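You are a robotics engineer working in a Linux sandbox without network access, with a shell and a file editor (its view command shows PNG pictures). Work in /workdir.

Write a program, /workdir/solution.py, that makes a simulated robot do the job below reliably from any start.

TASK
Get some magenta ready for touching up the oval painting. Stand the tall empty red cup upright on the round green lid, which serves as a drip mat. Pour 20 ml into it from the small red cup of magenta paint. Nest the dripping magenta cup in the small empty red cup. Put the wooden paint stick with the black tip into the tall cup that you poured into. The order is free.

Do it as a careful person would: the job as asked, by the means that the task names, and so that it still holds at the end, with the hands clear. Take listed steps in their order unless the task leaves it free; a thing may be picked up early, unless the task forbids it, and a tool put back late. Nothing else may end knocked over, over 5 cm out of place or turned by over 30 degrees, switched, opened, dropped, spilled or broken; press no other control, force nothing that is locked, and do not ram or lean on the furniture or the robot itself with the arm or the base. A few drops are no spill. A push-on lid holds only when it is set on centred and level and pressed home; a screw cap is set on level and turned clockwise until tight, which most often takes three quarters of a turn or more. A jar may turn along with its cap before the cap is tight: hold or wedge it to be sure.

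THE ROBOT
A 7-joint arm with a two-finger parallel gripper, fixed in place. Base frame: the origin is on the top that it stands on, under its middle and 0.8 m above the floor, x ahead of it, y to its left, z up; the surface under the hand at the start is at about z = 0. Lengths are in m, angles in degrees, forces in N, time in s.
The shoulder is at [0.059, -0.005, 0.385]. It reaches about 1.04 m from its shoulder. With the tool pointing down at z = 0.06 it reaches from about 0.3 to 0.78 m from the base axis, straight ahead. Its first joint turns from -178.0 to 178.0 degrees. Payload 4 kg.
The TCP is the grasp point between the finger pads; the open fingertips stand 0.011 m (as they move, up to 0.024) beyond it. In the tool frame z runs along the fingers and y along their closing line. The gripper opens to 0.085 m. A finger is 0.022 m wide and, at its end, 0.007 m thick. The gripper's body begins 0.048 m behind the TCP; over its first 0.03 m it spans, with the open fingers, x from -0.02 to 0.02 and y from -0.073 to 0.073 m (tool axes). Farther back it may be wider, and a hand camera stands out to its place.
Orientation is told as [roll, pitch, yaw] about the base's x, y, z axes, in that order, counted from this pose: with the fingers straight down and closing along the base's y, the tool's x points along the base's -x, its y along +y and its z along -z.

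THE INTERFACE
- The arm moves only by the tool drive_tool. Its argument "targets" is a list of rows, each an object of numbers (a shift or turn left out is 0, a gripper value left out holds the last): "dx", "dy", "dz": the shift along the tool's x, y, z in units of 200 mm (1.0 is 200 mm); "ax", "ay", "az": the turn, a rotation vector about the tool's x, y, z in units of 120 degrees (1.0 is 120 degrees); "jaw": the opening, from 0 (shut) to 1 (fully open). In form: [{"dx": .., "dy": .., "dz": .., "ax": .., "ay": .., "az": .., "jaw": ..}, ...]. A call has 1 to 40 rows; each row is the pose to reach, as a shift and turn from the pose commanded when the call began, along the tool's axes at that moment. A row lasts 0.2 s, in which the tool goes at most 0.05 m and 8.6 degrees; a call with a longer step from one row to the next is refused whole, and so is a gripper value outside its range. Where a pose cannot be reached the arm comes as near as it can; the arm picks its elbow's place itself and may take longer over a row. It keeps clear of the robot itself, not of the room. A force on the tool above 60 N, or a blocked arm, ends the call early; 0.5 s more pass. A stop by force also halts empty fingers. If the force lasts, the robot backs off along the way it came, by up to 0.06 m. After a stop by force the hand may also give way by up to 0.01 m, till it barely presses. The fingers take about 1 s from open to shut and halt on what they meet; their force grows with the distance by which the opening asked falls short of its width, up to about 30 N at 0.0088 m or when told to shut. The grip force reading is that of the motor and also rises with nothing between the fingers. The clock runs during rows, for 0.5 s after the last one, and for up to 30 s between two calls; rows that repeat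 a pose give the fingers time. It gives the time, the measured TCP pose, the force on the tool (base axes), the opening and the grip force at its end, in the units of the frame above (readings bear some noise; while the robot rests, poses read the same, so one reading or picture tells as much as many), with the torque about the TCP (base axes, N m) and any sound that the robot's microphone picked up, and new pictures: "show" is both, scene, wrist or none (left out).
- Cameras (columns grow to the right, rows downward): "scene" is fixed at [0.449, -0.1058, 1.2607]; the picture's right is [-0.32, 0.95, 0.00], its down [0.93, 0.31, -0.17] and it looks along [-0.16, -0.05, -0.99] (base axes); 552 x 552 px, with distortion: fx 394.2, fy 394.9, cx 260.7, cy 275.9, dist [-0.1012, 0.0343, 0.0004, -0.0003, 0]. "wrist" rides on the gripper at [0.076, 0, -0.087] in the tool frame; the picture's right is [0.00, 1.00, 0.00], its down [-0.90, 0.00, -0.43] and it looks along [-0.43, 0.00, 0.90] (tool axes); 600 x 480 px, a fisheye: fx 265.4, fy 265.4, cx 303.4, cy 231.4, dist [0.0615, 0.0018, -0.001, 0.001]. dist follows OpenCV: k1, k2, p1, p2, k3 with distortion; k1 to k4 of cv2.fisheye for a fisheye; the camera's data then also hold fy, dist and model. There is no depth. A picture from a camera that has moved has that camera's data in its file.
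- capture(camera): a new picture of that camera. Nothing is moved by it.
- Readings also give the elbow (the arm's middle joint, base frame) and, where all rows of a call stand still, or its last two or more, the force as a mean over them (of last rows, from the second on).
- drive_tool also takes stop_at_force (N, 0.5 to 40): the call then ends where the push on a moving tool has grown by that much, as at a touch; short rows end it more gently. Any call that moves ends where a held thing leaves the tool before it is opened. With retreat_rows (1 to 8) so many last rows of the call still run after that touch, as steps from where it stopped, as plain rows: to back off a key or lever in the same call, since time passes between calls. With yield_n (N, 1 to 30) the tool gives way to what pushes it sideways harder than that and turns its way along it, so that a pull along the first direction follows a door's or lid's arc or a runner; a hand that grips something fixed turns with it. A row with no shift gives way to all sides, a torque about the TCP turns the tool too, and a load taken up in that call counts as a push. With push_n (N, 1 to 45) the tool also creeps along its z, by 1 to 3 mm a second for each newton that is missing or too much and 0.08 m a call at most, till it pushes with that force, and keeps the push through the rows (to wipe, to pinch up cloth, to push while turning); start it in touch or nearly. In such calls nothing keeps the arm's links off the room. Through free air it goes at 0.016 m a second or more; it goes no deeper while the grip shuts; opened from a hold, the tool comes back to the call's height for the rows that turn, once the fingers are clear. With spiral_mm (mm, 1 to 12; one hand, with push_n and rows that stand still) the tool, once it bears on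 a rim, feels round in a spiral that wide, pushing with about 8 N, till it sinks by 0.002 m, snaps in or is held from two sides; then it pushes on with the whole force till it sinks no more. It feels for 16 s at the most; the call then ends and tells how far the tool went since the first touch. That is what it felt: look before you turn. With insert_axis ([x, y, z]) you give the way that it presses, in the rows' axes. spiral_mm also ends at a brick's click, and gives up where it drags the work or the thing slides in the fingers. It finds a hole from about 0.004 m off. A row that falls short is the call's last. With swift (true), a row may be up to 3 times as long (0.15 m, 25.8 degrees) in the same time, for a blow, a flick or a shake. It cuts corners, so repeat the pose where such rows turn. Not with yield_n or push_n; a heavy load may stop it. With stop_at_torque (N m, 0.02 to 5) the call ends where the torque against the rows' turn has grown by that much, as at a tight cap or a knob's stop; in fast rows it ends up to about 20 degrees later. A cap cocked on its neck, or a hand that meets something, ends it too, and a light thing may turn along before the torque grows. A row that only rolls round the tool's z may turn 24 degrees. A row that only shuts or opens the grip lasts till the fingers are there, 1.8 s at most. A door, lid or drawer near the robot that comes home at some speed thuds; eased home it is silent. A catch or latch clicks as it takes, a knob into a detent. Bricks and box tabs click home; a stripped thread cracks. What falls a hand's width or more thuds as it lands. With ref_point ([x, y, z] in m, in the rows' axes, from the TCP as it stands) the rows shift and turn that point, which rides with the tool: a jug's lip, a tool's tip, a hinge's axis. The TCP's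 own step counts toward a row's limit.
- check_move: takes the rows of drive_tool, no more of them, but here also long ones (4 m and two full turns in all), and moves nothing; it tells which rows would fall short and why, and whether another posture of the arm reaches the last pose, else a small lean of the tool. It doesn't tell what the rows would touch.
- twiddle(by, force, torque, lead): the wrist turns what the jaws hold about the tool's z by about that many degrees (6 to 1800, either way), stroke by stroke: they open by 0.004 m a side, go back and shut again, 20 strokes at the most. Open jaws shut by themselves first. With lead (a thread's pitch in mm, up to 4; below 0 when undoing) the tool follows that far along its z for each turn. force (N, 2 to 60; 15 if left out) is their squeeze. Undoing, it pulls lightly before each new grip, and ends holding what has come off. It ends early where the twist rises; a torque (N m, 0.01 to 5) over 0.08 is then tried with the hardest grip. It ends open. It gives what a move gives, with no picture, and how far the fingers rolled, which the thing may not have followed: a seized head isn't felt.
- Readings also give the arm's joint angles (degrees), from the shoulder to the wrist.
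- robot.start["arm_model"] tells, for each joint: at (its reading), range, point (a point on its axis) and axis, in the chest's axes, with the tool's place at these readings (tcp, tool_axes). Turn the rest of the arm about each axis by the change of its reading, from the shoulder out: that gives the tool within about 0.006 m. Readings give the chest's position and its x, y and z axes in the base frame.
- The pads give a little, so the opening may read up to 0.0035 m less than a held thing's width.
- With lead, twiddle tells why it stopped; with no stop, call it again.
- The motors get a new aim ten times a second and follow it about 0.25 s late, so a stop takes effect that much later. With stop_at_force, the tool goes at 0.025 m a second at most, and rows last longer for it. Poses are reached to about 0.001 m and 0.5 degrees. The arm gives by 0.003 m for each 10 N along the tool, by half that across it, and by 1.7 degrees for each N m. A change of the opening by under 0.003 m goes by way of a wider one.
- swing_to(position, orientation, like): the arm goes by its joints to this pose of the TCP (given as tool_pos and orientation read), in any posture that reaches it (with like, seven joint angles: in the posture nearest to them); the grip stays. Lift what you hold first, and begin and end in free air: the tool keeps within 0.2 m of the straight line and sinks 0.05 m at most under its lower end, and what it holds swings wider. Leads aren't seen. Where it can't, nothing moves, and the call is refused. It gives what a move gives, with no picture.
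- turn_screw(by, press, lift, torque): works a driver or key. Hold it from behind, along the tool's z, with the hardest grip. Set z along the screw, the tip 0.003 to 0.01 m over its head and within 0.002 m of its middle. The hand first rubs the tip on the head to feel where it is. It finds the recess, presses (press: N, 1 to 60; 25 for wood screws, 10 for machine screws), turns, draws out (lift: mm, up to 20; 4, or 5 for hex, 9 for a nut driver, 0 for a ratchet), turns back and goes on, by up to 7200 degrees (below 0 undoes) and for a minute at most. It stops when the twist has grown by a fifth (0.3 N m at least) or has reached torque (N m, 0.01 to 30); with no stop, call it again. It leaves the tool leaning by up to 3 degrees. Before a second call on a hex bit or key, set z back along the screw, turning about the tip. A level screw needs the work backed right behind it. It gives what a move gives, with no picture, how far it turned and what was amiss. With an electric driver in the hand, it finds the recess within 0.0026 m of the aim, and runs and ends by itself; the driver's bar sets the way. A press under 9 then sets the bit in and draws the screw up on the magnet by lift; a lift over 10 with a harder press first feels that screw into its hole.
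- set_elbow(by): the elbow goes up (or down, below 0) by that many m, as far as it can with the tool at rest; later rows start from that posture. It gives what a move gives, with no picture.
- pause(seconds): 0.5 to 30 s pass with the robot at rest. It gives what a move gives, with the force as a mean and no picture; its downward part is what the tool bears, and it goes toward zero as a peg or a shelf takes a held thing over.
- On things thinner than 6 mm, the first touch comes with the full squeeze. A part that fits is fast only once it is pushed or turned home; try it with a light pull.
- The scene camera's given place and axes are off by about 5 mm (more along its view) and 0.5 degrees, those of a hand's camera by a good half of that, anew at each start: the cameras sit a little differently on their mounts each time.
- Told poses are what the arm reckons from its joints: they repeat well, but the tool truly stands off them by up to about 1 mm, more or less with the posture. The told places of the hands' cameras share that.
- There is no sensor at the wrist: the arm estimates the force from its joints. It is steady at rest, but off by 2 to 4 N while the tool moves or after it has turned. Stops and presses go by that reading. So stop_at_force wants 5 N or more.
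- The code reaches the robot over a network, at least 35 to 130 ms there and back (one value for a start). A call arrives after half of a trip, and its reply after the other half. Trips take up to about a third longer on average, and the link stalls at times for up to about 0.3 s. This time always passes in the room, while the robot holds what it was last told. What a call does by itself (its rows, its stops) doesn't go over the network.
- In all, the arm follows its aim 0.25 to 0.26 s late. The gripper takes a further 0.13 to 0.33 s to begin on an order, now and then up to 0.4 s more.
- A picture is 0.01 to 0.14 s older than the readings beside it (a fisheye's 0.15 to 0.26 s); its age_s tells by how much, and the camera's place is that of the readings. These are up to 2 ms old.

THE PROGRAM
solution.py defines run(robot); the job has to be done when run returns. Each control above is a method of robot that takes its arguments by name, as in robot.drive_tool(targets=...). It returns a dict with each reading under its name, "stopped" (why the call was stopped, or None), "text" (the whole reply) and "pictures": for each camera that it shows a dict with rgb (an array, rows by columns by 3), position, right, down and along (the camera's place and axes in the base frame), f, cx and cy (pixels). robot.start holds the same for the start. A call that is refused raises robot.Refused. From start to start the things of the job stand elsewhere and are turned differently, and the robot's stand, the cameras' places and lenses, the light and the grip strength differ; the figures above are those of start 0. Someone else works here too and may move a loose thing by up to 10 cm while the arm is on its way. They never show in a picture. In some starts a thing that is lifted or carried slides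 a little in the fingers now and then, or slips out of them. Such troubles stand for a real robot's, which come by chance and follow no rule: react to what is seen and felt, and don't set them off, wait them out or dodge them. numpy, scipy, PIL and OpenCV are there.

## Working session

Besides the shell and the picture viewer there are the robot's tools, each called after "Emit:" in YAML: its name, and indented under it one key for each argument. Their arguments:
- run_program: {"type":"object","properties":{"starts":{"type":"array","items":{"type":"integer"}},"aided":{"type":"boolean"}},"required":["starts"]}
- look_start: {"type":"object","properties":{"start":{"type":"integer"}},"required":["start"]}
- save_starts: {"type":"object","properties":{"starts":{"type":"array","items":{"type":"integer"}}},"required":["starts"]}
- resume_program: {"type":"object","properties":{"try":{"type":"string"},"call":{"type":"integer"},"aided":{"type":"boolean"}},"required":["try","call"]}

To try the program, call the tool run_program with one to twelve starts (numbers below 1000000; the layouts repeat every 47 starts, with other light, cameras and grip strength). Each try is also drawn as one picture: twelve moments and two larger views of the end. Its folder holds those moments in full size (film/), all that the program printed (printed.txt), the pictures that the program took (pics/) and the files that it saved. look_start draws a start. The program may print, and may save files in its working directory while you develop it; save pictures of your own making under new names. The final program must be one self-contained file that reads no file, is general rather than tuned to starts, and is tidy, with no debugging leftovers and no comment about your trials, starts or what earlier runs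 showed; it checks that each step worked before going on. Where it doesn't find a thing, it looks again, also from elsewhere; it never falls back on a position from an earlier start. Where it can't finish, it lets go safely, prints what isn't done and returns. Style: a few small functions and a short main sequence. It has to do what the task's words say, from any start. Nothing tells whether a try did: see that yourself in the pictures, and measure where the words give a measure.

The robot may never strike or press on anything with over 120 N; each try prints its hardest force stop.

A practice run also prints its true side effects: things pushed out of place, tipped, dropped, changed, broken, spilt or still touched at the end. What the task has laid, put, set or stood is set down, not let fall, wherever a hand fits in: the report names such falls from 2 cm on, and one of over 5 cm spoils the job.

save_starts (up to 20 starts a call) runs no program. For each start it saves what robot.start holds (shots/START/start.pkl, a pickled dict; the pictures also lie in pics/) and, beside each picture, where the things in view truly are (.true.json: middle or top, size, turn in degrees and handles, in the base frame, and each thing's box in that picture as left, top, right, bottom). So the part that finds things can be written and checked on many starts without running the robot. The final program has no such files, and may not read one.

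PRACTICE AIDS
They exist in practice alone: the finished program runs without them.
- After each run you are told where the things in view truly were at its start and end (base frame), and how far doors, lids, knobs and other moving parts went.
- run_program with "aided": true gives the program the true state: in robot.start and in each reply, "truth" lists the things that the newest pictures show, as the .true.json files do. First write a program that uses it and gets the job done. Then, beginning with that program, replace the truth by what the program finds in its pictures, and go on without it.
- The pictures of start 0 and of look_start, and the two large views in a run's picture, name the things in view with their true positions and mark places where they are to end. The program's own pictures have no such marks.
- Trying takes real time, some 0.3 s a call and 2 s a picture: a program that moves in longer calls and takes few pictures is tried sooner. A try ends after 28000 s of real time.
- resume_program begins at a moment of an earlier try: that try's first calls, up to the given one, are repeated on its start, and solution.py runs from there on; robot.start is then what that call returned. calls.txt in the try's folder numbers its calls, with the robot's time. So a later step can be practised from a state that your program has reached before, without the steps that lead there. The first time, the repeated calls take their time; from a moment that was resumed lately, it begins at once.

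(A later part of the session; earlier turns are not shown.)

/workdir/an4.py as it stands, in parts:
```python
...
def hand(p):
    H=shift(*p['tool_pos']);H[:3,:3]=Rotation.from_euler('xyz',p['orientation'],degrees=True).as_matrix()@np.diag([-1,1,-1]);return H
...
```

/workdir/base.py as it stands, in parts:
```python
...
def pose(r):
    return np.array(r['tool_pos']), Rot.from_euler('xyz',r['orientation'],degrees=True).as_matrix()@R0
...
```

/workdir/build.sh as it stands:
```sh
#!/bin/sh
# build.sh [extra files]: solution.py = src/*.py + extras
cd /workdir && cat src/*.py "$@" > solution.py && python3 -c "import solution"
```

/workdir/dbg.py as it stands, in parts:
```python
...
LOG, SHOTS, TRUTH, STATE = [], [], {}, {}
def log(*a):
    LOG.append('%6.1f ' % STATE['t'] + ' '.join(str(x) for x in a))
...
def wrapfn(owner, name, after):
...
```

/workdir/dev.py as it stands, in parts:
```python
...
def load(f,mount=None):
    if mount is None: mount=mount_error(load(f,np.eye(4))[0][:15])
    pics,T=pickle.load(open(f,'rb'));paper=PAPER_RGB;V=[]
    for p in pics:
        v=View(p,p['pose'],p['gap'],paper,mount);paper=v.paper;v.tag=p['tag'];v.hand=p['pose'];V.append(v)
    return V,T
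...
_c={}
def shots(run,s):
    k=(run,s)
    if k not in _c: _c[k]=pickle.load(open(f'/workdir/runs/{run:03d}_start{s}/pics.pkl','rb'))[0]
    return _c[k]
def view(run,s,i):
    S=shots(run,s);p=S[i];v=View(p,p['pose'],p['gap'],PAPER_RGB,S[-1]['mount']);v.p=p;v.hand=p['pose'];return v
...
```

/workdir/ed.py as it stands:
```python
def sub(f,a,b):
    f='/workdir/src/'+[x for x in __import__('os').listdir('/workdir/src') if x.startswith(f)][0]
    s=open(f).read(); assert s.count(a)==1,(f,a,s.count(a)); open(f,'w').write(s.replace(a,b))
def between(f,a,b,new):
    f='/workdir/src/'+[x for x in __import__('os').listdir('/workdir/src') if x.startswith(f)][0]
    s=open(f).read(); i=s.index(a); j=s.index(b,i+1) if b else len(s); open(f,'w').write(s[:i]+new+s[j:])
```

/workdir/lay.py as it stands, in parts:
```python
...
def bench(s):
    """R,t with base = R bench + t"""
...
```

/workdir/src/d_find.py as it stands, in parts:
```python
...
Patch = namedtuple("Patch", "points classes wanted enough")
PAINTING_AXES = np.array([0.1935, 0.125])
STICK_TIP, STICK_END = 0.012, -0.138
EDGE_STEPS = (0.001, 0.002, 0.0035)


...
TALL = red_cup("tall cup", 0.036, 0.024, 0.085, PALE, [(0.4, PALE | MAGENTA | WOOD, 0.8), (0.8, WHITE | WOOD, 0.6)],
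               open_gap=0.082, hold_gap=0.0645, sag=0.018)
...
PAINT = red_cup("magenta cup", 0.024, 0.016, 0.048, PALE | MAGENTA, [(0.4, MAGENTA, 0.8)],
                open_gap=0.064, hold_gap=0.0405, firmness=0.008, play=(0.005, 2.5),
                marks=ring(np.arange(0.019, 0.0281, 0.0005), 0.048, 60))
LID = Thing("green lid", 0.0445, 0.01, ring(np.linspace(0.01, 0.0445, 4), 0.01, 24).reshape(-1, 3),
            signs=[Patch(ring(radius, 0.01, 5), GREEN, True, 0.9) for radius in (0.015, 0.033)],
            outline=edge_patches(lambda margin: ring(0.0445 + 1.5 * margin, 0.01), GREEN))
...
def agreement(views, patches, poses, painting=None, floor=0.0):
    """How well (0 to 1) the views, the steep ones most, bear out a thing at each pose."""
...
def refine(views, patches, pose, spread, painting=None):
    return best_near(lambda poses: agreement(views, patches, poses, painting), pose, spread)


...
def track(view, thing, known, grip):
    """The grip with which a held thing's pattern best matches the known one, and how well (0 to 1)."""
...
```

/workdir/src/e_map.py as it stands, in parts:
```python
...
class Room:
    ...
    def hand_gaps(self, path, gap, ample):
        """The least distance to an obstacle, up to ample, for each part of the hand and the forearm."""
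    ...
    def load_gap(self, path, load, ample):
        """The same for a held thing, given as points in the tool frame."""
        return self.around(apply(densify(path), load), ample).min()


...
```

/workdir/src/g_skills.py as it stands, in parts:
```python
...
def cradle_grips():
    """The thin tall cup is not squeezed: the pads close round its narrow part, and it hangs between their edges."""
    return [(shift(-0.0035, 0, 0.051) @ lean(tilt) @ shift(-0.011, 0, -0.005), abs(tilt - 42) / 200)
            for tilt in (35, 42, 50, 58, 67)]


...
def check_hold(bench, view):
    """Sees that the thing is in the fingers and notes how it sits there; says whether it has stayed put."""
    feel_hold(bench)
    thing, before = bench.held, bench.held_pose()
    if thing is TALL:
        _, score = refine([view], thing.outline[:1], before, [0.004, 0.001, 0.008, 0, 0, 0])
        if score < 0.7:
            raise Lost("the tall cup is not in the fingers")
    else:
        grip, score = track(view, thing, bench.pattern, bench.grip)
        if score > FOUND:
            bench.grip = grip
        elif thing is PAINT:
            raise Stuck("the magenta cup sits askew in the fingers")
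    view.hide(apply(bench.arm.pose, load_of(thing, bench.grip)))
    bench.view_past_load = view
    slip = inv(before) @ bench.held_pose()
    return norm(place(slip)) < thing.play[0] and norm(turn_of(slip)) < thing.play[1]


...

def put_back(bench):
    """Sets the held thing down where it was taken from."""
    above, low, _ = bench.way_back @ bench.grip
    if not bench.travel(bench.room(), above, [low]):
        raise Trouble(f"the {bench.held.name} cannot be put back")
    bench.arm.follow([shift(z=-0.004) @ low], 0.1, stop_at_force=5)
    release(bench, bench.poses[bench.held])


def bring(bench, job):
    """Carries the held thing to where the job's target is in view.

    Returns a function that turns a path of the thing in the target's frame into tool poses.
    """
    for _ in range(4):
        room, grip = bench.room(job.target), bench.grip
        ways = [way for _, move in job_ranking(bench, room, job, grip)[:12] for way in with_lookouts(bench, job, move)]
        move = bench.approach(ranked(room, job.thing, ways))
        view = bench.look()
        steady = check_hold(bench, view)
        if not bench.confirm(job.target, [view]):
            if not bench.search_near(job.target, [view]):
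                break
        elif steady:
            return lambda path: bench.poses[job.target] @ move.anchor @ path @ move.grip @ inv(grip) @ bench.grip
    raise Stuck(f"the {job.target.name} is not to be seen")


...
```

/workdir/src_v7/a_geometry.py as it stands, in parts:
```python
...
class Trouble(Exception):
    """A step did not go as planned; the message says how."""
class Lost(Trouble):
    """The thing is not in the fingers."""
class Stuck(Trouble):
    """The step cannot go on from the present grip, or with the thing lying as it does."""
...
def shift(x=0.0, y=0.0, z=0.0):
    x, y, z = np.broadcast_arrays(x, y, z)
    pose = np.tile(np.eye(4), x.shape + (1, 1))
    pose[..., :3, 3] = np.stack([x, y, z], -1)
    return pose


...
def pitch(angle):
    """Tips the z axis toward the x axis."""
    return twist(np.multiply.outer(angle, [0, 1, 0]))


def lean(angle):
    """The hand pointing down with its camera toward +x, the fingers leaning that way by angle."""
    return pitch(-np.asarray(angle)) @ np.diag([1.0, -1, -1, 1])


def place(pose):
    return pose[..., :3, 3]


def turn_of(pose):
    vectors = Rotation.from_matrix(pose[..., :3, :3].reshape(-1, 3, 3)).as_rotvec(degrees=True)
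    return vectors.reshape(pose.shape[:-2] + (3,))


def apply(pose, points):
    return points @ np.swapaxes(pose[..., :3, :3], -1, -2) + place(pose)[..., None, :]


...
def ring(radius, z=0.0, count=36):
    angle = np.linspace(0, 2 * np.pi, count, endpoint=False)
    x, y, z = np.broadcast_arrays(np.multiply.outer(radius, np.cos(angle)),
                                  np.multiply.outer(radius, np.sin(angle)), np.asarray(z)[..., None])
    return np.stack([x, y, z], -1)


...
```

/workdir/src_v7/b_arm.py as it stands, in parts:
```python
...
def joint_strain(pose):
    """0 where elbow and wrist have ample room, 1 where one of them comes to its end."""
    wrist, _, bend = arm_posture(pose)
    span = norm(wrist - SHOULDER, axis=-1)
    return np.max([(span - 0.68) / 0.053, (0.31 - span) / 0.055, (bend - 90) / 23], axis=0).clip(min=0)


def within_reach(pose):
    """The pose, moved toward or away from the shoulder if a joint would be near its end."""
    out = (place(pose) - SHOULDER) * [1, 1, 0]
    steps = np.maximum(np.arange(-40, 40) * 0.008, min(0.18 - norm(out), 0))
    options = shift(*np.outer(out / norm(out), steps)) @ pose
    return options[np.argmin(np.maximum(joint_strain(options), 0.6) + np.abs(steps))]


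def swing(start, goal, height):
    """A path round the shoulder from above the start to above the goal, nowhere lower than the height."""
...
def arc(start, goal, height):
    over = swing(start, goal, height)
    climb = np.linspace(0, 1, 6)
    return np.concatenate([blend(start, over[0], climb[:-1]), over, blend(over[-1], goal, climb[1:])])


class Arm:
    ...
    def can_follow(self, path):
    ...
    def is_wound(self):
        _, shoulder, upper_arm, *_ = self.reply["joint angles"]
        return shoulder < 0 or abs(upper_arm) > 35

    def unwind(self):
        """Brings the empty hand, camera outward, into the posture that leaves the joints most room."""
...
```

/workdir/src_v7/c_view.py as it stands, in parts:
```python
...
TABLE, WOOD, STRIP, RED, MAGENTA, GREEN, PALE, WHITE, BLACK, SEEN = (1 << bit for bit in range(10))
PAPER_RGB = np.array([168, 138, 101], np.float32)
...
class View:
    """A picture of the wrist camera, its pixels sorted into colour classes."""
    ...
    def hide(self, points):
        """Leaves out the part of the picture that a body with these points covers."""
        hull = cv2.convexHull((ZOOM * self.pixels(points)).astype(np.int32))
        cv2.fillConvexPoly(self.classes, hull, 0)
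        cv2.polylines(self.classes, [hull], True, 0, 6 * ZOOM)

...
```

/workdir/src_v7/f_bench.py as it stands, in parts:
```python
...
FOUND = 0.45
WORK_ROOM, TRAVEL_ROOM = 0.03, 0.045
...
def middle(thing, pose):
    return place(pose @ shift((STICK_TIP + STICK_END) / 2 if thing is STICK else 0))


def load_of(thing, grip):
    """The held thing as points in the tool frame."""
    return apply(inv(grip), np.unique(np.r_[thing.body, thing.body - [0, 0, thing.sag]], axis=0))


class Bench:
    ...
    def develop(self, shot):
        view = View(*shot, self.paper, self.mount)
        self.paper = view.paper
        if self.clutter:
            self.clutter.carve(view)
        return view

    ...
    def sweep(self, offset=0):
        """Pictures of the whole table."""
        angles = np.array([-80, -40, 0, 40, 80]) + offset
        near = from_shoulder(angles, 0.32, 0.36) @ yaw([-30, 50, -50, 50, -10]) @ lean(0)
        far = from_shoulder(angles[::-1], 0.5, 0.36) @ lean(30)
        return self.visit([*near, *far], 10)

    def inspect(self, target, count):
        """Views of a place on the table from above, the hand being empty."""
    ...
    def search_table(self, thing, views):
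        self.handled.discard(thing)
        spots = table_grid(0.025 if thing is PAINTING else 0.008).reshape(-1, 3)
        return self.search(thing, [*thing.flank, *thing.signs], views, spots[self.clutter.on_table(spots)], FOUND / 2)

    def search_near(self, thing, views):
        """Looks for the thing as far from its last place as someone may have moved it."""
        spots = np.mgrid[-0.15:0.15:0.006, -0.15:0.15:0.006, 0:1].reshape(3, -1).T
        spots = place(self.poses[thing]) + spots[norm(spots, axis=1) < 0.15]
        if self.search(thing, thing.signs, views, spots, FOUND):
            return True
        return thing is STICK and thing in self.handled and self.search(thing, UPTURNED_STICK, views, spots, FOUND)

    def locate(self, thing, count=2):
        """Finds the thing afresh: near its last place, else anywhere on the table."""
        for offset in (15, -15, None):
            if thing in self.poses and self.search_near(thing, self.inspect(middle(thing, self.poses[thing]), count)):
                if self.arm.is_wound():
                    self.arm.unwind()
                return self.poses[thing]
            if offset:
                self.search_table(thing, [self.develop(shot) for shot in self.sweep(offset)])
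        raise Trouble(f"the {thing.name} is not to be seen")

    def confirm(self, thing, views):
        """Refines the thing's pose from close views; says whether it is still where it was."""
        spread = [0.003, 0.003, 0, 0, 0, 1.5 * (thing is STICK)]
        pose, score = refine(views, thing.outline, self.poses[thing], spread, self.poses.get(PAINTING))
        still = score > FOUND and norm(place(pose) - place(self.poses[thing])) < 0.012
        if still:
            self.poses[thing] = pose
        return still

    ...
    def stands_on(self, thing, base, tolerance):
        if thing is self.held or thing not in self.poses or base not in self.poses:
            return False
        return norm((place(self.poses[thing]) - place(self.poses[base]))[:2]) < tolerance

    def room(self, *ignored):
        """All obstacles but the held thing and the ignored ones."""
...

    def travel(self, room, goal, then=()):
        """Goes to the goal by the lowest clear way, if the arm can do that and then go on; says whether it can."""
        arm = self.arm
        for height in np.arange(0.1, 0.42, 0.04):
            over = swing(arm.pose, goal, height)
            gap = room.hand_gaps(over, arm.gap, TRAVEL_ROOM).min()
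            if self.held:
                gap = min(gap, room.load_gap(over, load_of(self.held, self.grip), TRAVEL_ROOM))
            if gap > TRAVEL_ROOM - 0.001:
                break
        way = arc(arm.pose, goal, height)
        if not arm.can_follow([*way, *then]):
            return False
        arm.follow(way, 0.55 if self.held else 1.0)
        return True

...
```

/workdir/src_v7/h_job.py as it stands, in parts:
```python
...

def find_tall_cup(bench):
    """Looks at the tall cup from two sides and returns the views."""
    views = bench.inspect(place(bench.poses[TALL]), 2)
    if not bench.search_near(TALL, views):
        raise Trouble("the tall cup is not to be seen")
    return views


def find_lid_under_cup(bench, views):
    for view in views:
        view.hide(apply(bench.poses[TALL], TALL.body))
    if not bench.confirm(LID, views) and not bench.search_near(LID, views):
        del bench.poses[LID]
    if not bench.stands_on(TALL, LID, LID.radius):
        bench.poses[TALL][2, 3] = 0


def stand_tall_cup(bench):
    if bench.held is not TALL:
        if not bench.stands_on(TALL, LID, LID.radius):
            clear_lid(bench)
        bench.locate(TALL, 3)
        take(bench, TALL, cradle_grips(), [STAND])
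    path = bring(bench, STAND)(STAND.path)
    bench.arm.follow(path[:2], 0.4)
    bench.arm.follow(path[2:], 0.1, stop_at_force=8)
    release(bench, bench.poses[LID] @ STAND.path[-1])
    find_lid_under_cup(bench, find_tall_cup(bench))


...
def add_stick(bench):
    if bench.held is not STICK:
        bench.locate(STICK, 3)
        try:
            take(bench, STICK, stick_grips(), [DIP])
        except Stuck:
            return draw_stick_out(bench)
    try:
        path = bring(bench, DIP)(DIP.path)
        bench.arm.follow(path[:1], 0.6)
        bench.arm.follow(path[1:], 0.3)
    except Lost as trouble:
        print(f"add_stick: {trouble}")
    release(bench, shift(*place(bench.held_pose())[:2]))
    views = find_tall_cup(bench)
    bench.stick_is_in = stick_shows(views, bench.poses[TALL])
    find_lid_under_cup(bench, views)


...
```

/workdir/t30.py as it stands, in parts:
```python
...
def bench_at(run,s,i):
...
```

```bash
cd /workdir; ls runs/057_start517/pics; cat runs/057_start517/pics/$(ls runs/057_start517/pics | grep json | sed -n 4p) | head -c 900; cat t30.py; cat > t51.py <<'EOF'
from dev import *
import json
def rawview(path, gap, mount=np.eye(4)):
    j=json.load(open(path+'.json')); j['rgb']=cv2.imread(path+'.png')[...,::-1]
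    return j
EOF
```

```text
073_wrist.json
073_wrist.png
076_wrist.json
076_wrist.png
078_wrist.json
078_wrist.png
080_wrist.json
080_wrist.png
082_wrist.json
082_wrist.png
085_wrist.json
085_wrist.png
087_wrist.json
087_wrist.png
089_wrist.json
089_wrist.png
{"position": [0.0367, -0.4896, 0.317], "right": [-0.6433, 0.7657, -0.0009], "down": [0.7349, 0.6171, -0.2814], "along": [-0.2149, -0.1817, -0.9596], "f": 265.4, "cx": 303.4, "cy": 231.4, "fy": 265.4, "dist": [0.0615, 0.0018, -0.001, 0.001], "model": "fisheye", "age_s": 0.202}exec(open('dev.py').read())
class FakeArm: gap=.085
def bench_at(run,s,i):
    S=shots(run,s); b=Bench(FakeArm()); b.clutter=Clutter([view(run,s,k) for k in range(10)])
    TH={t.name:t for t in NAMES}
    b.poses={TH[n]:p for n,p in S[i]['poses'].items()}
    for k in range(10,i): 
        if not S[k]['held']: b.clutter.carve(view(run,s,k))
    if S[i]['held']:
        b.held=TH[S[i]['held']]; b.grip=S[i]['grip']; v=view(run,s,i); v.hide(apply(v.hand,load_of(b.held,b.grip))); b.view_past_load=v
    return b
def lean_of(p): return np.degrees(np.arcsin((inv(yaw(heading(p)))@p)[0,2]))
if __name__=='__main__':
  for run,s,i,job in [(47,38,17,STAND),(47,83,28,POUR),(47,83,28,NEST),(47,83,53,DIP),(47,41,44,DIP),(47,16,61,DIP),(47,16,40,POUR),(47,16,40,NEST),(47,10,17,STAND)]:
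    b=bench_at(run,s,i); room=b.room(job.target); best=job_ranking(b,room,job,b.grip)[:12]
    m=best[0][1]
    print(s,job.thing.name,'->',job.target.name,'best %.2f'%best[0][0],[round(w.dislike,2) for w in with_lookouts(b,job,m)])
    R=ranked(room,job.thing,[w for _,m in best for w in with_lookouts(b,job,m)]); print('   ',len(R),[(round(c,2),round(m.dislike,2)) for c,m in R[:4]])
```

```bash
cd /workdir; cat > t51.py <<'EOF'
from dev import *
import json
v0=view(54,20,0); CAM=inv(v0.hand)@v0.pose@inv(shots(54,20)[-1]['mount'])
def raw(path,gap=0.0645):
    j=json.load(open(path+'.json')); j['rgb']=cv2.imread(path+'.png')[...,::-1]
    p=shift(*j['position']); p[:3,:3]=np.transpose([j[a] for a in ('right','down','along')])
    return View(j,p@inv(CAM),gap,PAPER_RGB,np.eye(4))
def fits(v,pose):
    sw=pose@shift(z=0.065)@pitch(np.arange(-60,61,15))@shift(z=-0.065)
    return [refine([v],TALL.outline,s,[0.004,0.001,0.008,0,4,0]) for s in sw]
def show(tag,v,pose):
    t=time.time(); F=fits(v,pose); b=max(F,key=lambda f:f[1])
    print(tag,'old %.2f'%refine([v],TALL.outline[:1],pose,[0.004,0.001,0.008,0,0,0])[1],np.round([f[1] for f in F],2),'best',np.round(turn_of(inv(pose)@b[0])[1]),np.round(1e3*place(inv(pose@shift(z=.065))@b[0]@shift(z=.065))),'%.1fs'%(time.time()-t))
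if __name__=='__main__':
  grip=cradle_grips()[1][0]
  for p in ['055_start517/pics/071_wrist','055_start517/pics/077_wrist']+['057_start517/pics/%03d_wrist'%i for i in (73,76,78,80,82,85,87,89)]:
    v=raw('runs/'+p); show(p[-18:],v,v.hand@inv(grip))
  for run in (53,54):
    for d in sorted(glob.glob('runs/%03d_start*'%run)):
        s=int(d.split('start')[1])
        for i,p in enumerate(shots(run,s)):
            if p['held']=='tall cup':
                v=view(run,s,i); show('%d %d %d'%(run,s,i),v,v.hand@inv(p['grip']))
        import dev; dev._c.clear()
EOF
python3 t51.py
```

```text
517/pics/071_wrist old 1.00 [0.49 0.69 0.9  0.9  0.9  0.89 0.57 0.45 0.33] best 1.0 [  2.   2. -13.] 0.5s
517/pics/077_wrist old 0.58 [0.45 0.44 0.48 0.64 0.57 0.63 0.42 0.49 0.38] best -17.0 [-16.   2.  -5.] 0.4s
517/pics/073_wrist old 1.00 [0.49 0.63 0.76 0.76 0.75 0.74 0.55 0.46 0.4 ] best -19.0 [  4.   2. -14.] 0.4s
517/pics/076_wrist old 1.00 [0.48 0.6  0.66 0.63 0.61 0.62 0.54 0.46 0.38] best -28.0 [  5.   2. -15.] 0.4s
517/pics/078_wrist old 1.00 [0.65 0.69 0.48 0.46 0.42 0.53 0.66 0.55 0.4 ] best -56.0 [ 15.   0. -20.] 0.4s
517/pics/080_wrist old 0.68 [0.39 0.4  0.54 0.42 0.29 0.41 0.35 0.45 0.45] best -34.0 [-22.  -0.   2.] 0.4s
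517/pics/082_wrist old 0.90 [0.36 0.35 0.37 0.29 0.27 0.23 0.42 0.47 0.4 ] best 50.0 [ -2.   1. -24.] 0.5s
517/pics/085_wrist old 1.00 [0.36 0.34 0.31 0.28 0.24 0.24 0.38 0.41 0.3 ] best 47.0 [ -0.   0. -24.] 0.4s
517/pics/087_wrist old 1.00 [0.34 0.21 0.31 0.22 0.28 0.34 0.35 0.41 0.41] best 69.0 [-16.  -0. -23.] 0.4s
517/pics/089_wrist old 1.00 [0.25 0.34 0.29 0.25 0.34 0.35 0.35 0.36 0.41] best 69.0 [-15.   0. -23.] 0.4s
53 29 17 old 1.00 [0.63 0.96 0.99 1.   1.   1.   0.66 0.45 0.35] best 6.0 [-1. -1. -7.] 0.4s
53 29 18 old 1.00 [0.39 0.42 0.49 0.58 0.58 0.51 0.44 0.34 0.32] best -3.0 [-6. -3.  0.] 0.5s
53 30 17 old 1.00 [0.56 0.76 0.93 0.94 0.95 0.94 0.6  0.46 0.38] best -4.0 [  1.  -0. -14.] 0.4s
53 30 18 old 1.00 [0.5  0.6  0.68 0.71 0.72 0.7  0.53 0.37 0.4 ] best -0.0 [  0.  -0. -14.] 0.5s
53 31 17 old 1.00 [0.55 0.77 0.95 0.93 0.95 0.89 0.6  0.43 0.39] best 2.0 [  1.   0. -11.] 0.4s
53 31 18 old 1.00 [0.56 0.87 1.   1.   1.   0.94 0.59 0.47 0.36] best 2.0 [  2.  -1. -11.] 0.4s
53 33 23 old 1.00 [0.54 0.67 0.68 0.69 0.66 0.63 0.49 0.36 0.31] best -12.0 [  0.  -1. -14.] 0.5s
53 33 24 old 1.00 [0.72 0.8  0.8  0.83 0.83 0.83 0.54 0.48 0.4 ] best 6.0 [ -2.  -1. -11.] 0.4s
53 34 17 old 1.00 [0.63 0.79 0.79 0.69 0.76 0.71 0.58 0.41 0.34] best -41.0 [  3.   0. -10.] 0.4s
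53 34 18 old 1.00 [0.68 0.91 0.87 0.87 0.91 0.85 0.49 0.35 0.29] best 4.0 [ -0.  -1. -12.] 0.5s
53 40 17 old 1.00 [0.46 0.78 0.86 0.84 0.86 0.85 0.66 0.48 0.39] best 1.0 [ 0. -1. -7.] 0.5s
53 40 18 old 1.00 [0.53 0.53 0.65 0.67 0.66 0.63 0.52 0.46 0.31] best -8.0 [-6. -2.  2.] 0.4s
53 42 23 old 1.00 [0.54 0.68 0.88 1.   1.   1.   0.67 0.53 0.39] best 2.0 [ -1.   1. -13.] 0.4s
53 42 24 old 1.00 [0.43 0.5  0.55 0.67 0.67 0.64 0.54 0.45 0.33] best 1.0 [-6. -0. -1.] 0.5s
53 43 17 old 1.00 [0.48 0.61 1.   1.   0.99 0.99 0.51 0.48 0.34] best -13.0 [  3.  -2. -14.] 0.4s
53 43 18 old 1.00 [0.51 0.55 0.59 0.64 0.65 0.68 0.51 0.44 0.33] best 11.0 [  2.  -2. -13.] 0.4s
53 82 21 old 1.00 [0.59 0.78 0.77 0.72 0.72 0.7  0.5  0.34 0.34] best -41.0 [  6.  -1. -16.] 0.4s
53 82 22 old 1.00 [0.68 0.87 0.85 0.82 0.88 0.85 0.61 0.51 0.39] best 2.0 [  2.  -1. -18.] 0.4s
53 91 17 old 1.00 [0.5  0.66 0.86 0.94 0.98 0.98 0.7  0.45 0.35] best 7.0 [  1.   1. -12.] 0.4s
53 91 18 old 1.00 [0.49 0.59 0.6  0.6  0.67 0.67 0.56 0.41 0.32] best 6.0 [  2.   1. -13.] 0.5s
53 92 17 old 1.00 [0.54 0.68 0.87 1.   0.98 0.96 0.68 0.5  0.33] best -12.0 [  2.   0. -11.] 0.5s
53 92 18 old 1.00 [0.58 0.65 0.93 1.   1.   1.   0.68 0.49 0.4 ] best 9.0 [  2.  -0. -11.] 0.5s
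53 93 17 old 1.00 [0.51 0.62 0.93 0.93 0.9  0.89 0.53 0.43 0.4 ] best -20.0 [  3.  -0. -14.] 0.5s
53 93 18 old 1.00 [0.52 0.76 0.94 0.95 0.94 0.94 0.61 0.47 0.43] best -10.0 [  3.  -1. -16.] 0.5s
54 20 17 old 1.00 [0.55 0.56 1.   1.   1.   0.99 0.63 0.43 0.33] best 5.0 [  2.  -2. -15.] 0.5s
54 20 18 old 1.00 [0.49 0.58 0.86 0.87 0.86 0.84 0.41 0.47 0.39] best -20.0 [  5.  -2. -16.] 0.6s
54 29 17 old 1.00 [0.64 0.88 1.   1.   1.   1.   0.68 0.42 0.35] best 6.0 [-2. -0. -7.] 0.6s
54 29 18 old 1.00 [0.61 0.87 0.99 0.99 1.   0.99 0.56 0.42 0.36] best 4.0 [-2.  0. -8.] 0.5s
54 33 17 old 1.00 [0.52 0.78 0.94 0.96 0.95 0.94 0.64 0.44 0.39] best -11.0 [  2.  -2. -10.] 0.6s
54 33 18 old 1.00 [0.51 0.63 0.76 0.75 0.78 0.73 0.58 0.48 0.46] best -1.0 [  3.  -2. -10.] 0.8s
54 45 17 old 1.00 [0.51 0.64 0.85 0.99 0.99 0.96 0.76 0.52 0.33] best -1.0 [ -1.  -0. -13.] 0.5s
54 45 18 old 1.00 [0.55 0.65 0.89 1.   1.   0.99 0.74 0.55 0.38] best 2.0 [ -1.  -0. -12.] 0.5s
54 46 23 old 1.00 [0.65 0.68 0.66 0.66 0.69 0.69 0.48 0.38 0.31] best 5.0 [-0. -1. -8.] 0.5s
54 46 24 old 1.00 [0.65 0.8  0.8  0.81 0.83 0.82 0.52 0.38 0.37] best 2.0 [  0.  -1. -10.] 0.5s
54 91 17 old 1.00 [0.5  0.66 0.91 0.95 0.98 0.98 0.68 0.46 0.38] best 5.0 [  1.  -0. -12.] 0.5s
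54 91 18 old 1.00 [0.52 0.65 0.71 0.71 0.72 0.74 0.66 0.45 0.36] best 14.0 [  3.   0. -12.] 0.5s
54 92 17 old 1.00 [0.56 0.64 0.86 0.99 0.96 0.96 0.65 0.49 0.38] best -12.0 [  2.   1. -12.] 0.5s
54 92 18 old 1.00 [0.56 0.68 0.91 1.   1.   1.   0.72 0.52 0.41] best 9.0 [  2.   0. -11.] 0.5s
```

```bash
cd /workdir; cat > t52.py <<'EOF'
from t51 import *
import dev
wall=ring(np.linspace(0.025,0.034,5),np.linspace(0.01,0.075,5),18)[:,7:12].reshape(-1,3)
mouth=ring(np.array([0.02,0.033]),0.085,18).reshape(-1,3)
P=[Patch(mouth,PALE,True,1),Patch(wall,RED,True,1)]
def show(tag,v,pose):
    A=np.arange(25,80,5)
    sw=shift(z=0.051)@pitch(A)@shift(z=-0.051)
    play=shift(*np.mgrid[-0.006:0.0061:0.003,0:1,-0.018:0.001:0.003].reshape(3,-1))
    sc=agreement([v],P,(pose@sw[:,None]@play).reshape(-1,4,4)).reshape(len(A),-1)
    k=np.unravel_index(sc.argmax(),sc.shape)
    print(tag,np.round(sc.max(1),2),A[k[0]],place(play[k[1]]))
grip=cradle_grips()[1][0]
for p in ['055_start517/pics/071_wrist','055_start517/pics/077_wrist']+['057_start517/pics/%03d_wrist'%i for i in (73,76,78,80,82,85,87,89)]:
    v=raw('runs/'+p); show(p[-18:],v,v.hand@inv(grip))
for run in (54,):
    for d in sorted(glob.glob('runs/%03d_start*'%run)):
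        s=int(d.split('start')[1])
        for i,p in enumerate(shots(run,s)):
            if p['held']=='tall cup':
                v=view(run,s,i); show('%d %d %d'%(run,s,i),v,v.hand@inv(p['grip']))
        dev._c.clear()
EOF
python3 t52.py
```

```text
517/pics/071_wrist [0. 0. 0. 0. 0. 0. 0. 0. 0. 0. 0.] 25 [-0.006  0.    -0.018]
517/pics/077_wrist [0.5  0.58 0.58 0.64 0.68 0.78 0.79 0.71 0.65 0.6  0.6 ] 55 [ 0.006  0.    -0.018]
517/pics/073_wrist [0. 0. 0. 0. 0. 0. 0. 0. 0. 0. 0.] 25 [-0.006  0.    -0.018]
517/pics/076_wrist [0. 0. 0. 0. 0. 0. 0. 0. 0. 0. 0.] 25 [-0.006  0.    -0.018]
517/pics/078_wrist [0.45 0.49 0.44 0.41 0.32 0.28 0.24 0.24 0.28 0.29 0.23] 30 [ 0.     0.    -0.006]
517/pics/080_wrist [0.8  0.94 0.87 0.8  0.73 0.72 0.71 0.69 0.68 0.63 0.6 ] 30 [0.006 0.    0.   ]
517/pics/082_wrist [0.97 0.97 0.84 0.8  0.81 0.7  0.67 0.71 0.58 0.55 0.6 ] 25 [0.006 0.    0.   ]
517/pics/085_wrist [0.94 1.   0.89 0.84 0.79 0.76 0.74 0.73 0.6  0.6  0.6 ] 30 [ 0.006  0.    -0.003]
517/pics/087_wrist [0.97 1.   0.93 0.84 0.81 0.76 0.74 0.73 0.6  0.6  0.6 ] 30 [ 0.006  0.    -0.006]
517/pics/089_wrist [0.94 0.97 0.94 0.87 0.81 0.8  0.74 0.73 0.64 0.6  0.6 ] 30 [ 0.006  0.    -0.006]
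54 20 17 [0. 0. 0. 0. 0. 0. 0. 0. 0. 0. 0.] 25 [-0.006  0.    -0.018]
54 20 18 [0. 0. 0. 0. 0. 0. 0. 0. 0. 0. 0.] 25 [-0.006  0.    -0.018]
54 29 17 [0. 0. 0. 0. 0. 0. 0. 0. 0. 0. 0.] 25 [-0.006  0.    -0.018]
54 29 18 [0. 0. 0. 0. 0. 0. 0. 0. 0. 0. 0.] 25 [-0.006  0.    -0.018]
54 33 17 [0. 0. 0. 0. 0. 0. 0. 0. 0. 0. 0.] 25 [-0.006  0.    -0.018]
54 33 18 [0. 0. 0. 0. 0. 0. 0. 0. 0. 0. 0.] 25 [-0.006  0.    -0.018]
54 45 17 [0. 0. 0. 0. 0. 0. 0. 0. 0. 0. 0.] 25 [-0.006  0.    -0.018]
54 45 18 [0. 0. 0. 0. 0. 0. 0. 0. 0. 0. 0.] 25 [-0.006  0.    -0.018]
54 46 23 [0. 0. 0. 0. 0. 0. 0. 0. 0. 0. 0.] 25 [-0.006  0.    -0.018]
54 46 24 [0. 0. 0. 0. 0. 0. 0. 0. 0. 0. 0.] 25 [-0.006  0.    -0.018]
54 91 17 [0. 0. 0. 0. 0. 0. 0. 0. 0. 0. 0.] 25 [-0.006  0.    -0.018]
54 91 18 [0. 0. 0. 0. 0. 0. 0. 0. 0. 0. 0.] 25 [-0.006  0.    -0.018]
54 92 17 [0. 0. 0. 0. 0. 0. 0. 0. 0. 0. 0.] 25 [-0.006  0.    -0.018]
54 92 18 [0. 0. 0. 0. 0. 0. 0. 0. 0. 0. 0.] 25 [-0.006  0.    -0.018]
```

```bash
cd /workdir; cat > t52.py <<'EOF'
from t51 import *
import dev
mouth=ring(np.array([0.02,0.033]),0.085,18).reshape(-1,3)
def show(tag,v,pose):
    A=np.arange(0,80,5)
    sw=shift(z=0.051)@pitch(A)@shift(z=-0.051)
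    sc=agreement([v],[Patch(mouth,RED,True,1)],pose@sw@shift(z=-0.018))
    a=A[np.argmax(sc<0.1)]
    p=pose@shift(z=0.051)@pitch(a)@shift(z=-0.051)
    print(tag,np.round(sc,2),a,'%.2f'%refine([v],TALL.outline[:1],p,[0.004,0.001,0.008,0,0,0])[1],'tilt %.0f'%np.degrees(np.arccos(-v.hand[2,2])))
grip=cradle_grips()[1][0]
for p in ['055_start517/pics/071_wrist','055_start517/pics/077_wrist']+['057_start517/pics/%03d_wrist'%i for i in (73,76,78,80,82,85,87,89)]:
    v=raw('runs/'+p); show(p[-18:],v,v.hand@inv(grip))
for run in (50,53,54,):
    for d in sorted(glob.glob('runs/%03d_start*'%run)):
        s=int(d.split('start')[1])
        for i,p in enumerate(shots(run,s)):
            if p['held']=='tall cup':
                v=view(run,s,i); show('%d %d %d'%(run,s,i),v,v.hand@inv(p['grip']))
        dev._c.clear()
EOF
python3 t52.py | sed 's/  */ /g' | awk 'NR<=10 || $0 !~ /\[0\. 0\. 0\. 0\. 0\. 0\. 0\. 0\. 0\. 0\. 0\. 0\. 0\. 0\. 0\. 0\.\] 0 1.00 tilt 42/' | cut -c1-140
```

```text
517/pics/071_wrist [0. 0. 0. 0. 0. 0. 0. 0. 0. 0. 0. 0. 0. 0. 0. 0.] 0 1.00 tilt 42
517/pics/077_wrist [0.34 0.31 0.31 0.26 0.26 0.24 0.16 0.09 0.15 0.09 0.06 0. 0. 0. 0. 0. ] 35 0.37 tilt 42
517/pics/073_wrist [0. 0. 0. 0. 0. 0. 0. 0. 0. 0. 0. 0. 0. 0. 0. 0.] 0 1.00 tilt 42
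517/pics/076_wrist [0. 0. 0. 0. 0. 0. 0. 0. 0. 0. 0. 0. 0. 0. 0. 0.] 0 1.00 tilt 42
517/pics/078_wrist [0.03 0.03 0.03 0.03 0.06 0.09 0.06 0. 0. 0. 0. 0. 0. 0. 0. 0. ] 0 1.00 tilt 42
517/pics/080_wrist [0.37 0.37 0.34 0.29 0.29 0.26 0.22 0.16 0.15 0.09 0.08 0. 0. 0. 0. 0. ] 45 1.00 tilt 42
517/pics/082_wrist [0.31 0.28 0.28 0.24 0.24 0.18 0.09 0.09 0.15 0.09 0. 0. 0. 0. 0. 0. ] 30 1.00 tilt 42
517/pics/085_wrist [0.31 0.28 0.28 0.26 0.24 0.18 0.09 0.09 0.15 0.09 0. 0. 0. 0. 0. 0. ] 30 1.00 tilt 42
517/pics/087_wrist [0.31 0.28 0.28 0.26 0.24 0.18 0.09 0.09 0.15 0.09 0. 0. 0. 0. 0. 0. ] 30 1.00 tilt 42
517/pics/089_wrist [0.31 0.28 0.31 0.26 0.24 0.18 0.09 0.09 0.15 0.09 0. 0. 0. 0. 0. 0. ] 30 1.00 tilt 42
50 24 23 [0. 0. 0. 0. 0. 0. 0. 0. 0. 0. 0. 0. 0. 0. 0. 0.] 0 1.00 tilt 35
50 24 24 [0. 0. 0. 0. 0. 0. 0. 0. 0. 0. 0. 0. 0. 0. 0. 0.] 0 1.00 tilt 35
50 28 17 [0. 0. 0. 0. 0. 0. 0. 0. 0. 0. 0. 0. 0. 0. 0. 0.] 0 1.00 tilt 35
50 28 18 [0. 0. 0. 0. 0. 0. 0. 0. 0. 0. 0. 0. 0. 0. 0. 0.] 0 1.00 tilt 35
50 3 23 [0. 0. 0. 0. 0. 0. 0. 0. 0. 0. 0. 0. 0. 0. 0. 0.] 0 1.00 tilt 35
50 3 24 [0. 0. 0. 0. 0. 0. 0. 0. 0. 0. 0. 0. 0. 0. 0. 0.] 0 1.00 tilt 35
50 47 23 [0. 0. 0. 0. 0. 0. 0. 0. 0. 0. 0. 0. 0. 0. 0. 0.] 0 1.00 tilt 35
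50 47 24 [0. 0. 0. 0. 0. 0. 0. 0. 0. 0. 0. 0. 0. 0. 0. 0.] 0 1.00 tilt 35
50 54 33 [0. 0. 0. 0. 0. 0. 0. 0. 0. 0. 0. 0. 0. 0. 0. 0.] 0 1.00 tilt 35
50 54 34 [0. 0. 0. 0. 0. 0. 0. 0. 0. 0. 0. 0. 0. 0. 0. 0.] 0 1.00 tilt 35
50 9 23 [0. 0. 0. 0. 0. 0. 0. 0. 0. 0. 0. 0. 0. 0. 0. 0.] 0 1.00 tilt 35
50 9 24 [0. 0. 0. 0. 0. 0. 0. 0. 0. 0. 0. 0. 0. 0. 0. 0.] 0 1.00 tilt 35
53 31 18 [0. 0. 0. 0. 0. 0. 0. 0. 0. 0. 0. 0. 0. 0. 0. 0.] 0 1.00 tilt 43
53 33 23 [0. 0. 0. 0. 0. 0. 0. 0. 0. 0. 0. 0. 0. 0. 0. 0.] 0 1.00 tilt 50
53 33 24 [0. 0. 0. 0. 0. 0. 0. 0. 0. 0. 0. 0. 0. 0. 0. 0.] 0 1.00 tilt 50
53 34 17 [0. 0. 0. 0. 0. 0. 0. 0. 0. 0. 0. 0. 0. 0. 0. 0.] 0 1.00 tilt 50
53 34 18 [0. 0. 0. 0. 0. 0. 0. 0. 0. 0. 0. 0. 0. 0. 0. 0.] 0 1.00 tilt 50
53 42 23 [0. 0. 0. 0. 0. 0. 0. 0. 0. 0. 0. 0. 0. 0. 0. 0.] 0 1.00 tilt 35
53 42 24 [0. 0. 0. 0. 0. 0. 0. 0. 0. 0. 0. 0. 0. 0. 0. 0.] 0 1.00 tilt 35
53 82 21 [0. 0. 0. 0. 0. 0. 0. 0. 0. 0. 0. 0. 0. 0. 0. 0.] 0 1.00 tilt 50
53 82 22 [0. 0. 0. 0. 0. 0. 0. 0. 0. 0. 0. 0. 0. 0. 0. 0.] 0 1.00 tilt 50
53 91 17 [0. 0. 0. 0. 0. 0. 0. 0. 0. 0. 0. 0. 0. 0. 0. 0.] 0 1.00 tilt 35
53 91 18 [0. 0. 0. 0. 0. 0. 0. 0. 0. 0. 0. 0. 0. 0. 0. 0.] 0 1.00 tilt 35
53 92 17 [0. 0. 0. 0. 0. 0. 0. 0. 0. 0. 0. 0. 0. 0. 0. 0.] 0 1.00 tilt 35
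53 92 18 [0. 0. 0. 0. 0. 0. 0. 0. 0. 0. 0. 0. 0. 0. 0. 0.] 0 1.00 tilt 35
54 45 17 [0. 0. 0. 0. 0. 0. 0. 0. 0. 0. 0. 0. 0. 0. 0. 0.] 0 1.00 tilt 35
54 45 18 [0. 0. 0. 0. 0. 0. 0. 0. 0. 0. 0. 0. 0. 0. 0. 0.] 0 1.00 tilt 35
54 46 23 [0. 0. 0. 0. 0. 0. 0. 0. 0. 0. 0. 0. 0. 0. 0. 0.] 0 1.00 tilt 50
54 46 24 [0. 0. 0. 0. 0. 0. 0. 0. 0. 0. 0. 0. 0. 0. 0. 0.] 0 1.00 tilt 50
54 91 17 [0. 0. 0. 0. 0. 0. 0. 0. 0. 0. 0. 0. 0. 0. 0. 0.] 0 1.00 tilt 35
54 91 18 [0. 0. 0. 0. 0. 0. 0. 0. 0. 0. 0. 0. 0. 0. 0. 0.] 0 1.00 tilt 35
54 92 17 [0. 0. 0. 0. 0. 0. 0. 0. 0. 0. 0. 0. 0. 0. 0. 0.] 0 1.00 tilt 35
54 92 18 [0. 0. 0. 0. 0. 0. 0. 0. 0. 0. 0. 0. 0. 0. 0. 0.] 0 1.00 tilt 35
```

```bash
cd /workdir; cat > e3.py <<'EOF'
from ed import *
sub('d', """STICK_TIP, STICK_END = 0.012, -0.138
""", """STICK_TIP, STICK_END = 0.012, -0.138
CRADLE_HEIGHT = 0.051  # where the pads' edges close round the tall cup
""")
sub('g', """    return [(shift(-0.0035, 0, 0.051) @ lean(tilt)""", """    return [(shift(-0.0035, 0, CRADLE_HEIGHT) @ lean(tilt)""")
s=open('/workdir/src/d_find.py').read()
s+='''

def track_cradled(view, grip):
    """The grip after the least swing that takes the tall cup's mouth off its red wall, and how well the mouth shows."""
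    swings = shift(z=CRADLE_HEIGHT) @ pitch(np.arange(0, 80, 5)) @ shift(z=-CRADLE_HEIGHT)
    poses = view.hand @ inv(grip) @ swings @ shift(z=-TALL.sag)
    mouth = ring(np.array([0.02, 0.033]), TALL.height, 18).reshape(-1, 3)
    red, pale = (agreement([view], [Patch(mouth, classes, True, 0.8)], poses) for classes in (RED, PALE))
    least = np.argmax(red < 0.02)
    return inv(swings[least]) @ grip, pale[least]
'''
open('/workdir/src/d_find.py','w').write(s)
between('g', """    if thing is TALL:
        _, score = refine""", """    view.hide(apply(bench.arm.pose""", """    grip, score = track_cradled(view, bench.grip) if thing is TALL else track(view, thing, bench.pattern, bench.grip)
    if score > FOUND:
        bench.grip = grip
    elif thing is TALL:
        raise Lost("the tall cup is not in the fingers")
    elif thing is PAINT:
        raise Stuck("the magenta cup sits askew in the fingers")
""")
between('f', """    def travel(self""", """        if not arm.can_follow([*way, *then]):""", '''    def gap_along(self, room, path, ample):
        """The least room, up to ample, that the hand and what it holds have along the path."""
        gap = room.hand_gaps(path, self.arm.gap, ample).min()
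        return min(gap, room.load_gap(path, load_of(self.held, self.grip), ample)) if self.held else gap

    def open_spot(self, room, pose):
        """The pose, or one beside it if something hangs over the held thing there."""
        def price(spot):
            legs = [pose, spot], [shift(z=0.01) @ spot, within_reach(shift(z=0.2) @ spot)]
            crowding = sum((1 - self.gap_along(room, leg, WORK_ROOM) / WORK_ROOM) ** 2 for leg in legs)
            return crowding + 4 * norm(place(spot) - place(pose))

        spots = shift(*ring(np.array([0.03, 0.06]), 0, 8).reshape(-1, 3).T) @ pose
        return min([pose, *spots[joint_strain(spots) < 1]], key=price) if self.held else pose

    def travel(self, room, goal, then=()):
        """Goes to the goal by the lowest clear way, if the arm can do that and then go on; says whether it can."""
        arm = self.arm
        ends = self.open_spot(room, arm.pose), self.open_spot(room, goal)
        for height in np.arange(0.1, 0.42, 0.04):
            if self.gap_along(room, swing(*ends, height), TRAVEL_ROOM) > TRAVEL_ROOM - 0.001:
                break
        way = [*arc(*ends, height), goal]
''')
EOF
PYTHONPATH=. python3 e3.py; cat >> dbg.py <<'EOF'
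def a_open(r, b, room, pose, dt):
    if r is not pose: log('sidestep', np.round(place(r) - place(pose), 3), 'at', np.round(place(pose), 3), '%.1fs' % dt)
wrapfn(Bench, 'open_spot', a_open)
wrapfn(G, 'track_cradled', lambda r, v, grip, dt: STATE.__setitem__('track', 'cradle %.2f swing %.0f' % (r[1], norm(turn_of(inv(grip) @ r[0])))))
EOF
./build.sh dbg.py; awk 'length>120{print FILENAME": "FNR": "length}' src/*.py
cat > t53.py <<'EOF'
exec(open('t30.py').read().split("if __name__")[0])
class A: pass
for run in (53,54):
  for d in sorted(glob.glob('runs/%03d_start*'%run)):
    s=int(d.split('start')[1]); S=shots(run,s); out=[]
    for i,p in enumerate(S):
        if p['held'] and not S[i-1]['held'] or (p['held'] and i>1 and not S[i-2]['held']) or (p['held'] and i>2 and not S[i-3]['held']):
            if p['pose'][2,3]<0.07: continue
            b=bench_at(run,s,i); b.arm=A(); b.arm.gap=p['gap']; room=b.room(); t=time.time()
            r=b.open_spot(room,p['pose']); 
            out.append('%s%d %s %.2fs'%(p['held'][:3],i,np.round(place(r)-place(p['pose']),2)[:2] if r is not p['pose'] else '-',time.time()-t))
            if p['held']=='tall cup': out.append('%.2f'%track_cradled(view(run,s,i),p['grip'])[1])
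    print(s,' | '.join(out),flush=True); _c.clear()
    if s in (31,33) : break
EOF
timeout 500 python3 t53.py
```

```text
29 tal17 - 0.14s | 1.00 | tal18 - 0.14s | 1.00 | mag28 [ 0.   -0.03] 0.18s | mag29 - 0.10s | pai40 - 0.09s | pai41 - 0.08s
30 tal17 - 0.15s | 1.00 | tal18 - 0.10s | 1.00 | mag28 - 0.17s | mag29 - 0.10s | pai40 - 0.07s | pai41 - 0.15s
31 tal17 [-0.06  0.  ] 0.14s | 1.00 | tal18 - 0.15s | 1.00 | mag28 [0.03 0.  ] 0.13s | mag29 - 0.17s | pai40 - 0.14s | pai41 - 0.15s
19 
20 tal17 - 0.23s | 1.00 | tal18 - 0.15s | 1.00 | mag28 - 0.11s | mag29 - 0.10s | pai41 - 0.07s | pai42 - 0.08s
29 tal17 - 0.14s | 1.00 | tal18 - 0.34s | 1.00 | mag28 - 0.19s | mag29 - 0.09s | pai41 - 0.09s | pai42 - 0.14s
33 tal17 - 0.14s | 1.00 | tal18 - 0.14s | 1.00 | mag28 - 0.22s | mag29 - 0.18s | pai41 - 0.09s | pai42 - 0.11s
```

```bash
cd /workdir; cat > e4.py <<'EOF'
from ed import *
between('f', """    def locate(self""", """    def confirm(self""", '''    def locate(self, thing, count=2):
        """Finds the thing afresh, near its last place or else anywhere on the table; returns close views of it."""
        for offset in (15, -15, None):
            views = self.inspect(middle(thing, self.poses[thing]), count) if thing in self.poses else []
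            if views and self.search_near(thing, views):
                if self.arm.is_wound():
                    self.arm.unwind()
                return views
            self.poses.pop(thing, None)
            if offset:
                self.search_table(thing, [self.develop(shot) for shot in self.sweep(offset)])
        raise Trouble(f"the {thing.name} is not to be seen")

''')
between('h', "def find_tall_cup", "def find_lid_under_cup", "")
sub('h', "find_lid_under_cup(bench, find_tall_cup(bench))", "find_lid_under_cup(bench, bench.locate(TALL))")
sub('h', "views = find_tall_cup(bench)", "views = bench.locate(TALL)")
EOF
PYTHONPATH=. python3 e4.py; grep -n "locate(\|poses\[" src/*.py | cut -c1-170
```

```text
src/b_arm.py:107:            error = inv(self.pose) @ poses[-1]
src/d_find.py:97:        points = apply(poses[alive], patch.points)
src/d_find.py:133:    poses = poses[agreement(views, signs, poses, painting, floor=0.4) > 0.4]
src/d_find.py:134:    poses = (poses[:, None] @ yaw(list(thing.angles))).reshape(-1, 4, 4)
src/d_find.py:139:        best = poses[scores.argmax()]
src/f_bench.py:93:            spots = spots[norm((spots - place(self.poses[TALL]))[:, :2], axis=1) > TALL.radius + 0.01]
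src/f_bench.py:96:            self.poses[thing] = pose
src/f_bench.py:107:        spots = place(self.poses[thing]) + spots[norm(spots, axis=1) < 0.15]
src/f_bench.py:112:    def locate(self, thing, count=2):
src/f_bench.py:115:            views = self.inspect(middle(thing, self.poses[thing]), count) if thing in self.poses else []
src/f_bench.py:128:        pose, score = refine(views, thing.outline, self.poses[thing], spread, self.poses.get(PAINTING))
src/f_bench.py:129:        still = score > FOUND and norm(place(pose) - place(self.poses[thing])) < 0.012
src/f_bench.py:131:            self.poses[thing] = pose
src/f_bench.py:140:        rim = apply(view.hand @ inv(hand) @ self.poses[thing], ring(thing.radius, thing.height))
src/f_bench.py:148:            at_risk |= over_painting(around, self.poses[PAINTING])
src/f_bench.py:154:        return norm((place(self.poses[thing]) - place(self.poses[base]))[:2]) < tolerance
src/g_skills.py:23:    spot, painting = place(bench.poses[thing]), bench.poses[PAINTING]
src/g_skills.py:57:        grasp = bench.poses[thing] @ anchor @ grip
src/g_skills.py:93:            work = bench.poses[job.target] @ anchor @ job.path @ spun
src/g_skills.py:103:    over = shift(*place(bench.poses[job.target])[:2], place(start)[2]) @ facing
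src/g_skills.py:118:    before = bench.poses[thing]
src/g_skills.py:121:    return bench.poses[thing] @ inv(before)
src/g_skills.py:158:    bench.held, bench.grip = thing, inv(bench.poses[thing] @ move.anchor) @ arm.pose
src/g_skills.py:207:    bench.poses[thing], bench.held = pose, None
src/g_skills.py:218:    release(bench, bench.poses[bench.held])
src/g_skills.py:236:            return lambda path: bench.poses[job.target] @ move.anchor @ path @ move.grip @ inv(grip) @ bench.grip
src/g_skills.py:243:    touches = (upright(bench.poses[thing] @ shift(*spot, thing.height)) @ yaw(HEADINGS)[:, None]
src/g_skills.py:251:    bench.poses[thing] = shift(*travel) @ bench.poses[thing]
src/h_job.py:8:        bench.locate(LID)
src/h_job.py:18:        view.hide(apply(bench.poses[TALL], TALL.body))
src/h_job.py:20:        del bench.poses[LID]
src/h_job.py:22:        bench.poses[TALL][2, 3] = 0
src/h_job.py:29:        bench.locate(TALL, 3)
src/h_job.py:34:    release(bench, bench.poses[LID] @ STAND.path[-1])
src/h_job.py:35:    find_lid_under_cup(bench, bench.locate(TALL))
src/h_job.py:40:    bench.locate(SPARE)
src/h_job.py:45:        release(bench, shift(*travel) @ bench.poses[SPARE])
src/h_job.py:51:        bench.locate(PAINT)
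src/h_job.py:59:    bench.poured = paint_volume(watch_pour(bench), bench.poses[TALL])
src/h_job.py:71:    release(bench, bench.poses[SPARE] @ NEST.path[-1])
src/h_job.py:73:        del bench.poses[PAINT]
src/h_job.py:78:    room, pose = bench.room(STICK), bench.poses[STICK]
src/h_job.py:91:        bench.locate(STICK, 3)
src/h_job.py:103:    views = bench.locate(TALL)
src/h_job.py:104:    bench.stick_is_in = stick_shows(views, bench.poses[TALL])
src/h_job.py:122:            release(bench, bench.poses[bench.held])
```

```bash
cd /workdir; cat > e5.py <<'EOF'
from ed import *
sub('h', """    if not bench.stands_on(TALL, LID, LID.radius):
        bench.poses[TALL][2, 3] = 0
""", """    bench.poses[TALL][2, 3] = LID.height if bench.stands_on(TALL, LID, LID.radius) else 0
""")
sub('h', """    if not bench.confirm(LID, views) and not bench.search_near(LID, views):
""", """    if LID in bench.poses and not bench.confirm(LID, views) and not bench.search_near(LID, views):
""")
sub('g', """    raise Stuck(f"the {job.target.name} is not to be seen")
""", """    put_back(bench)
    bench.locate(job.target)
    raise Trouble(f"the {job.thing.name} had to be put back for a look at the {job.target.name}")
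""")
EOF
PYTHONPATH=. python3 e5.py; ./build.sh dbg.py
```

```text
(no output)
```

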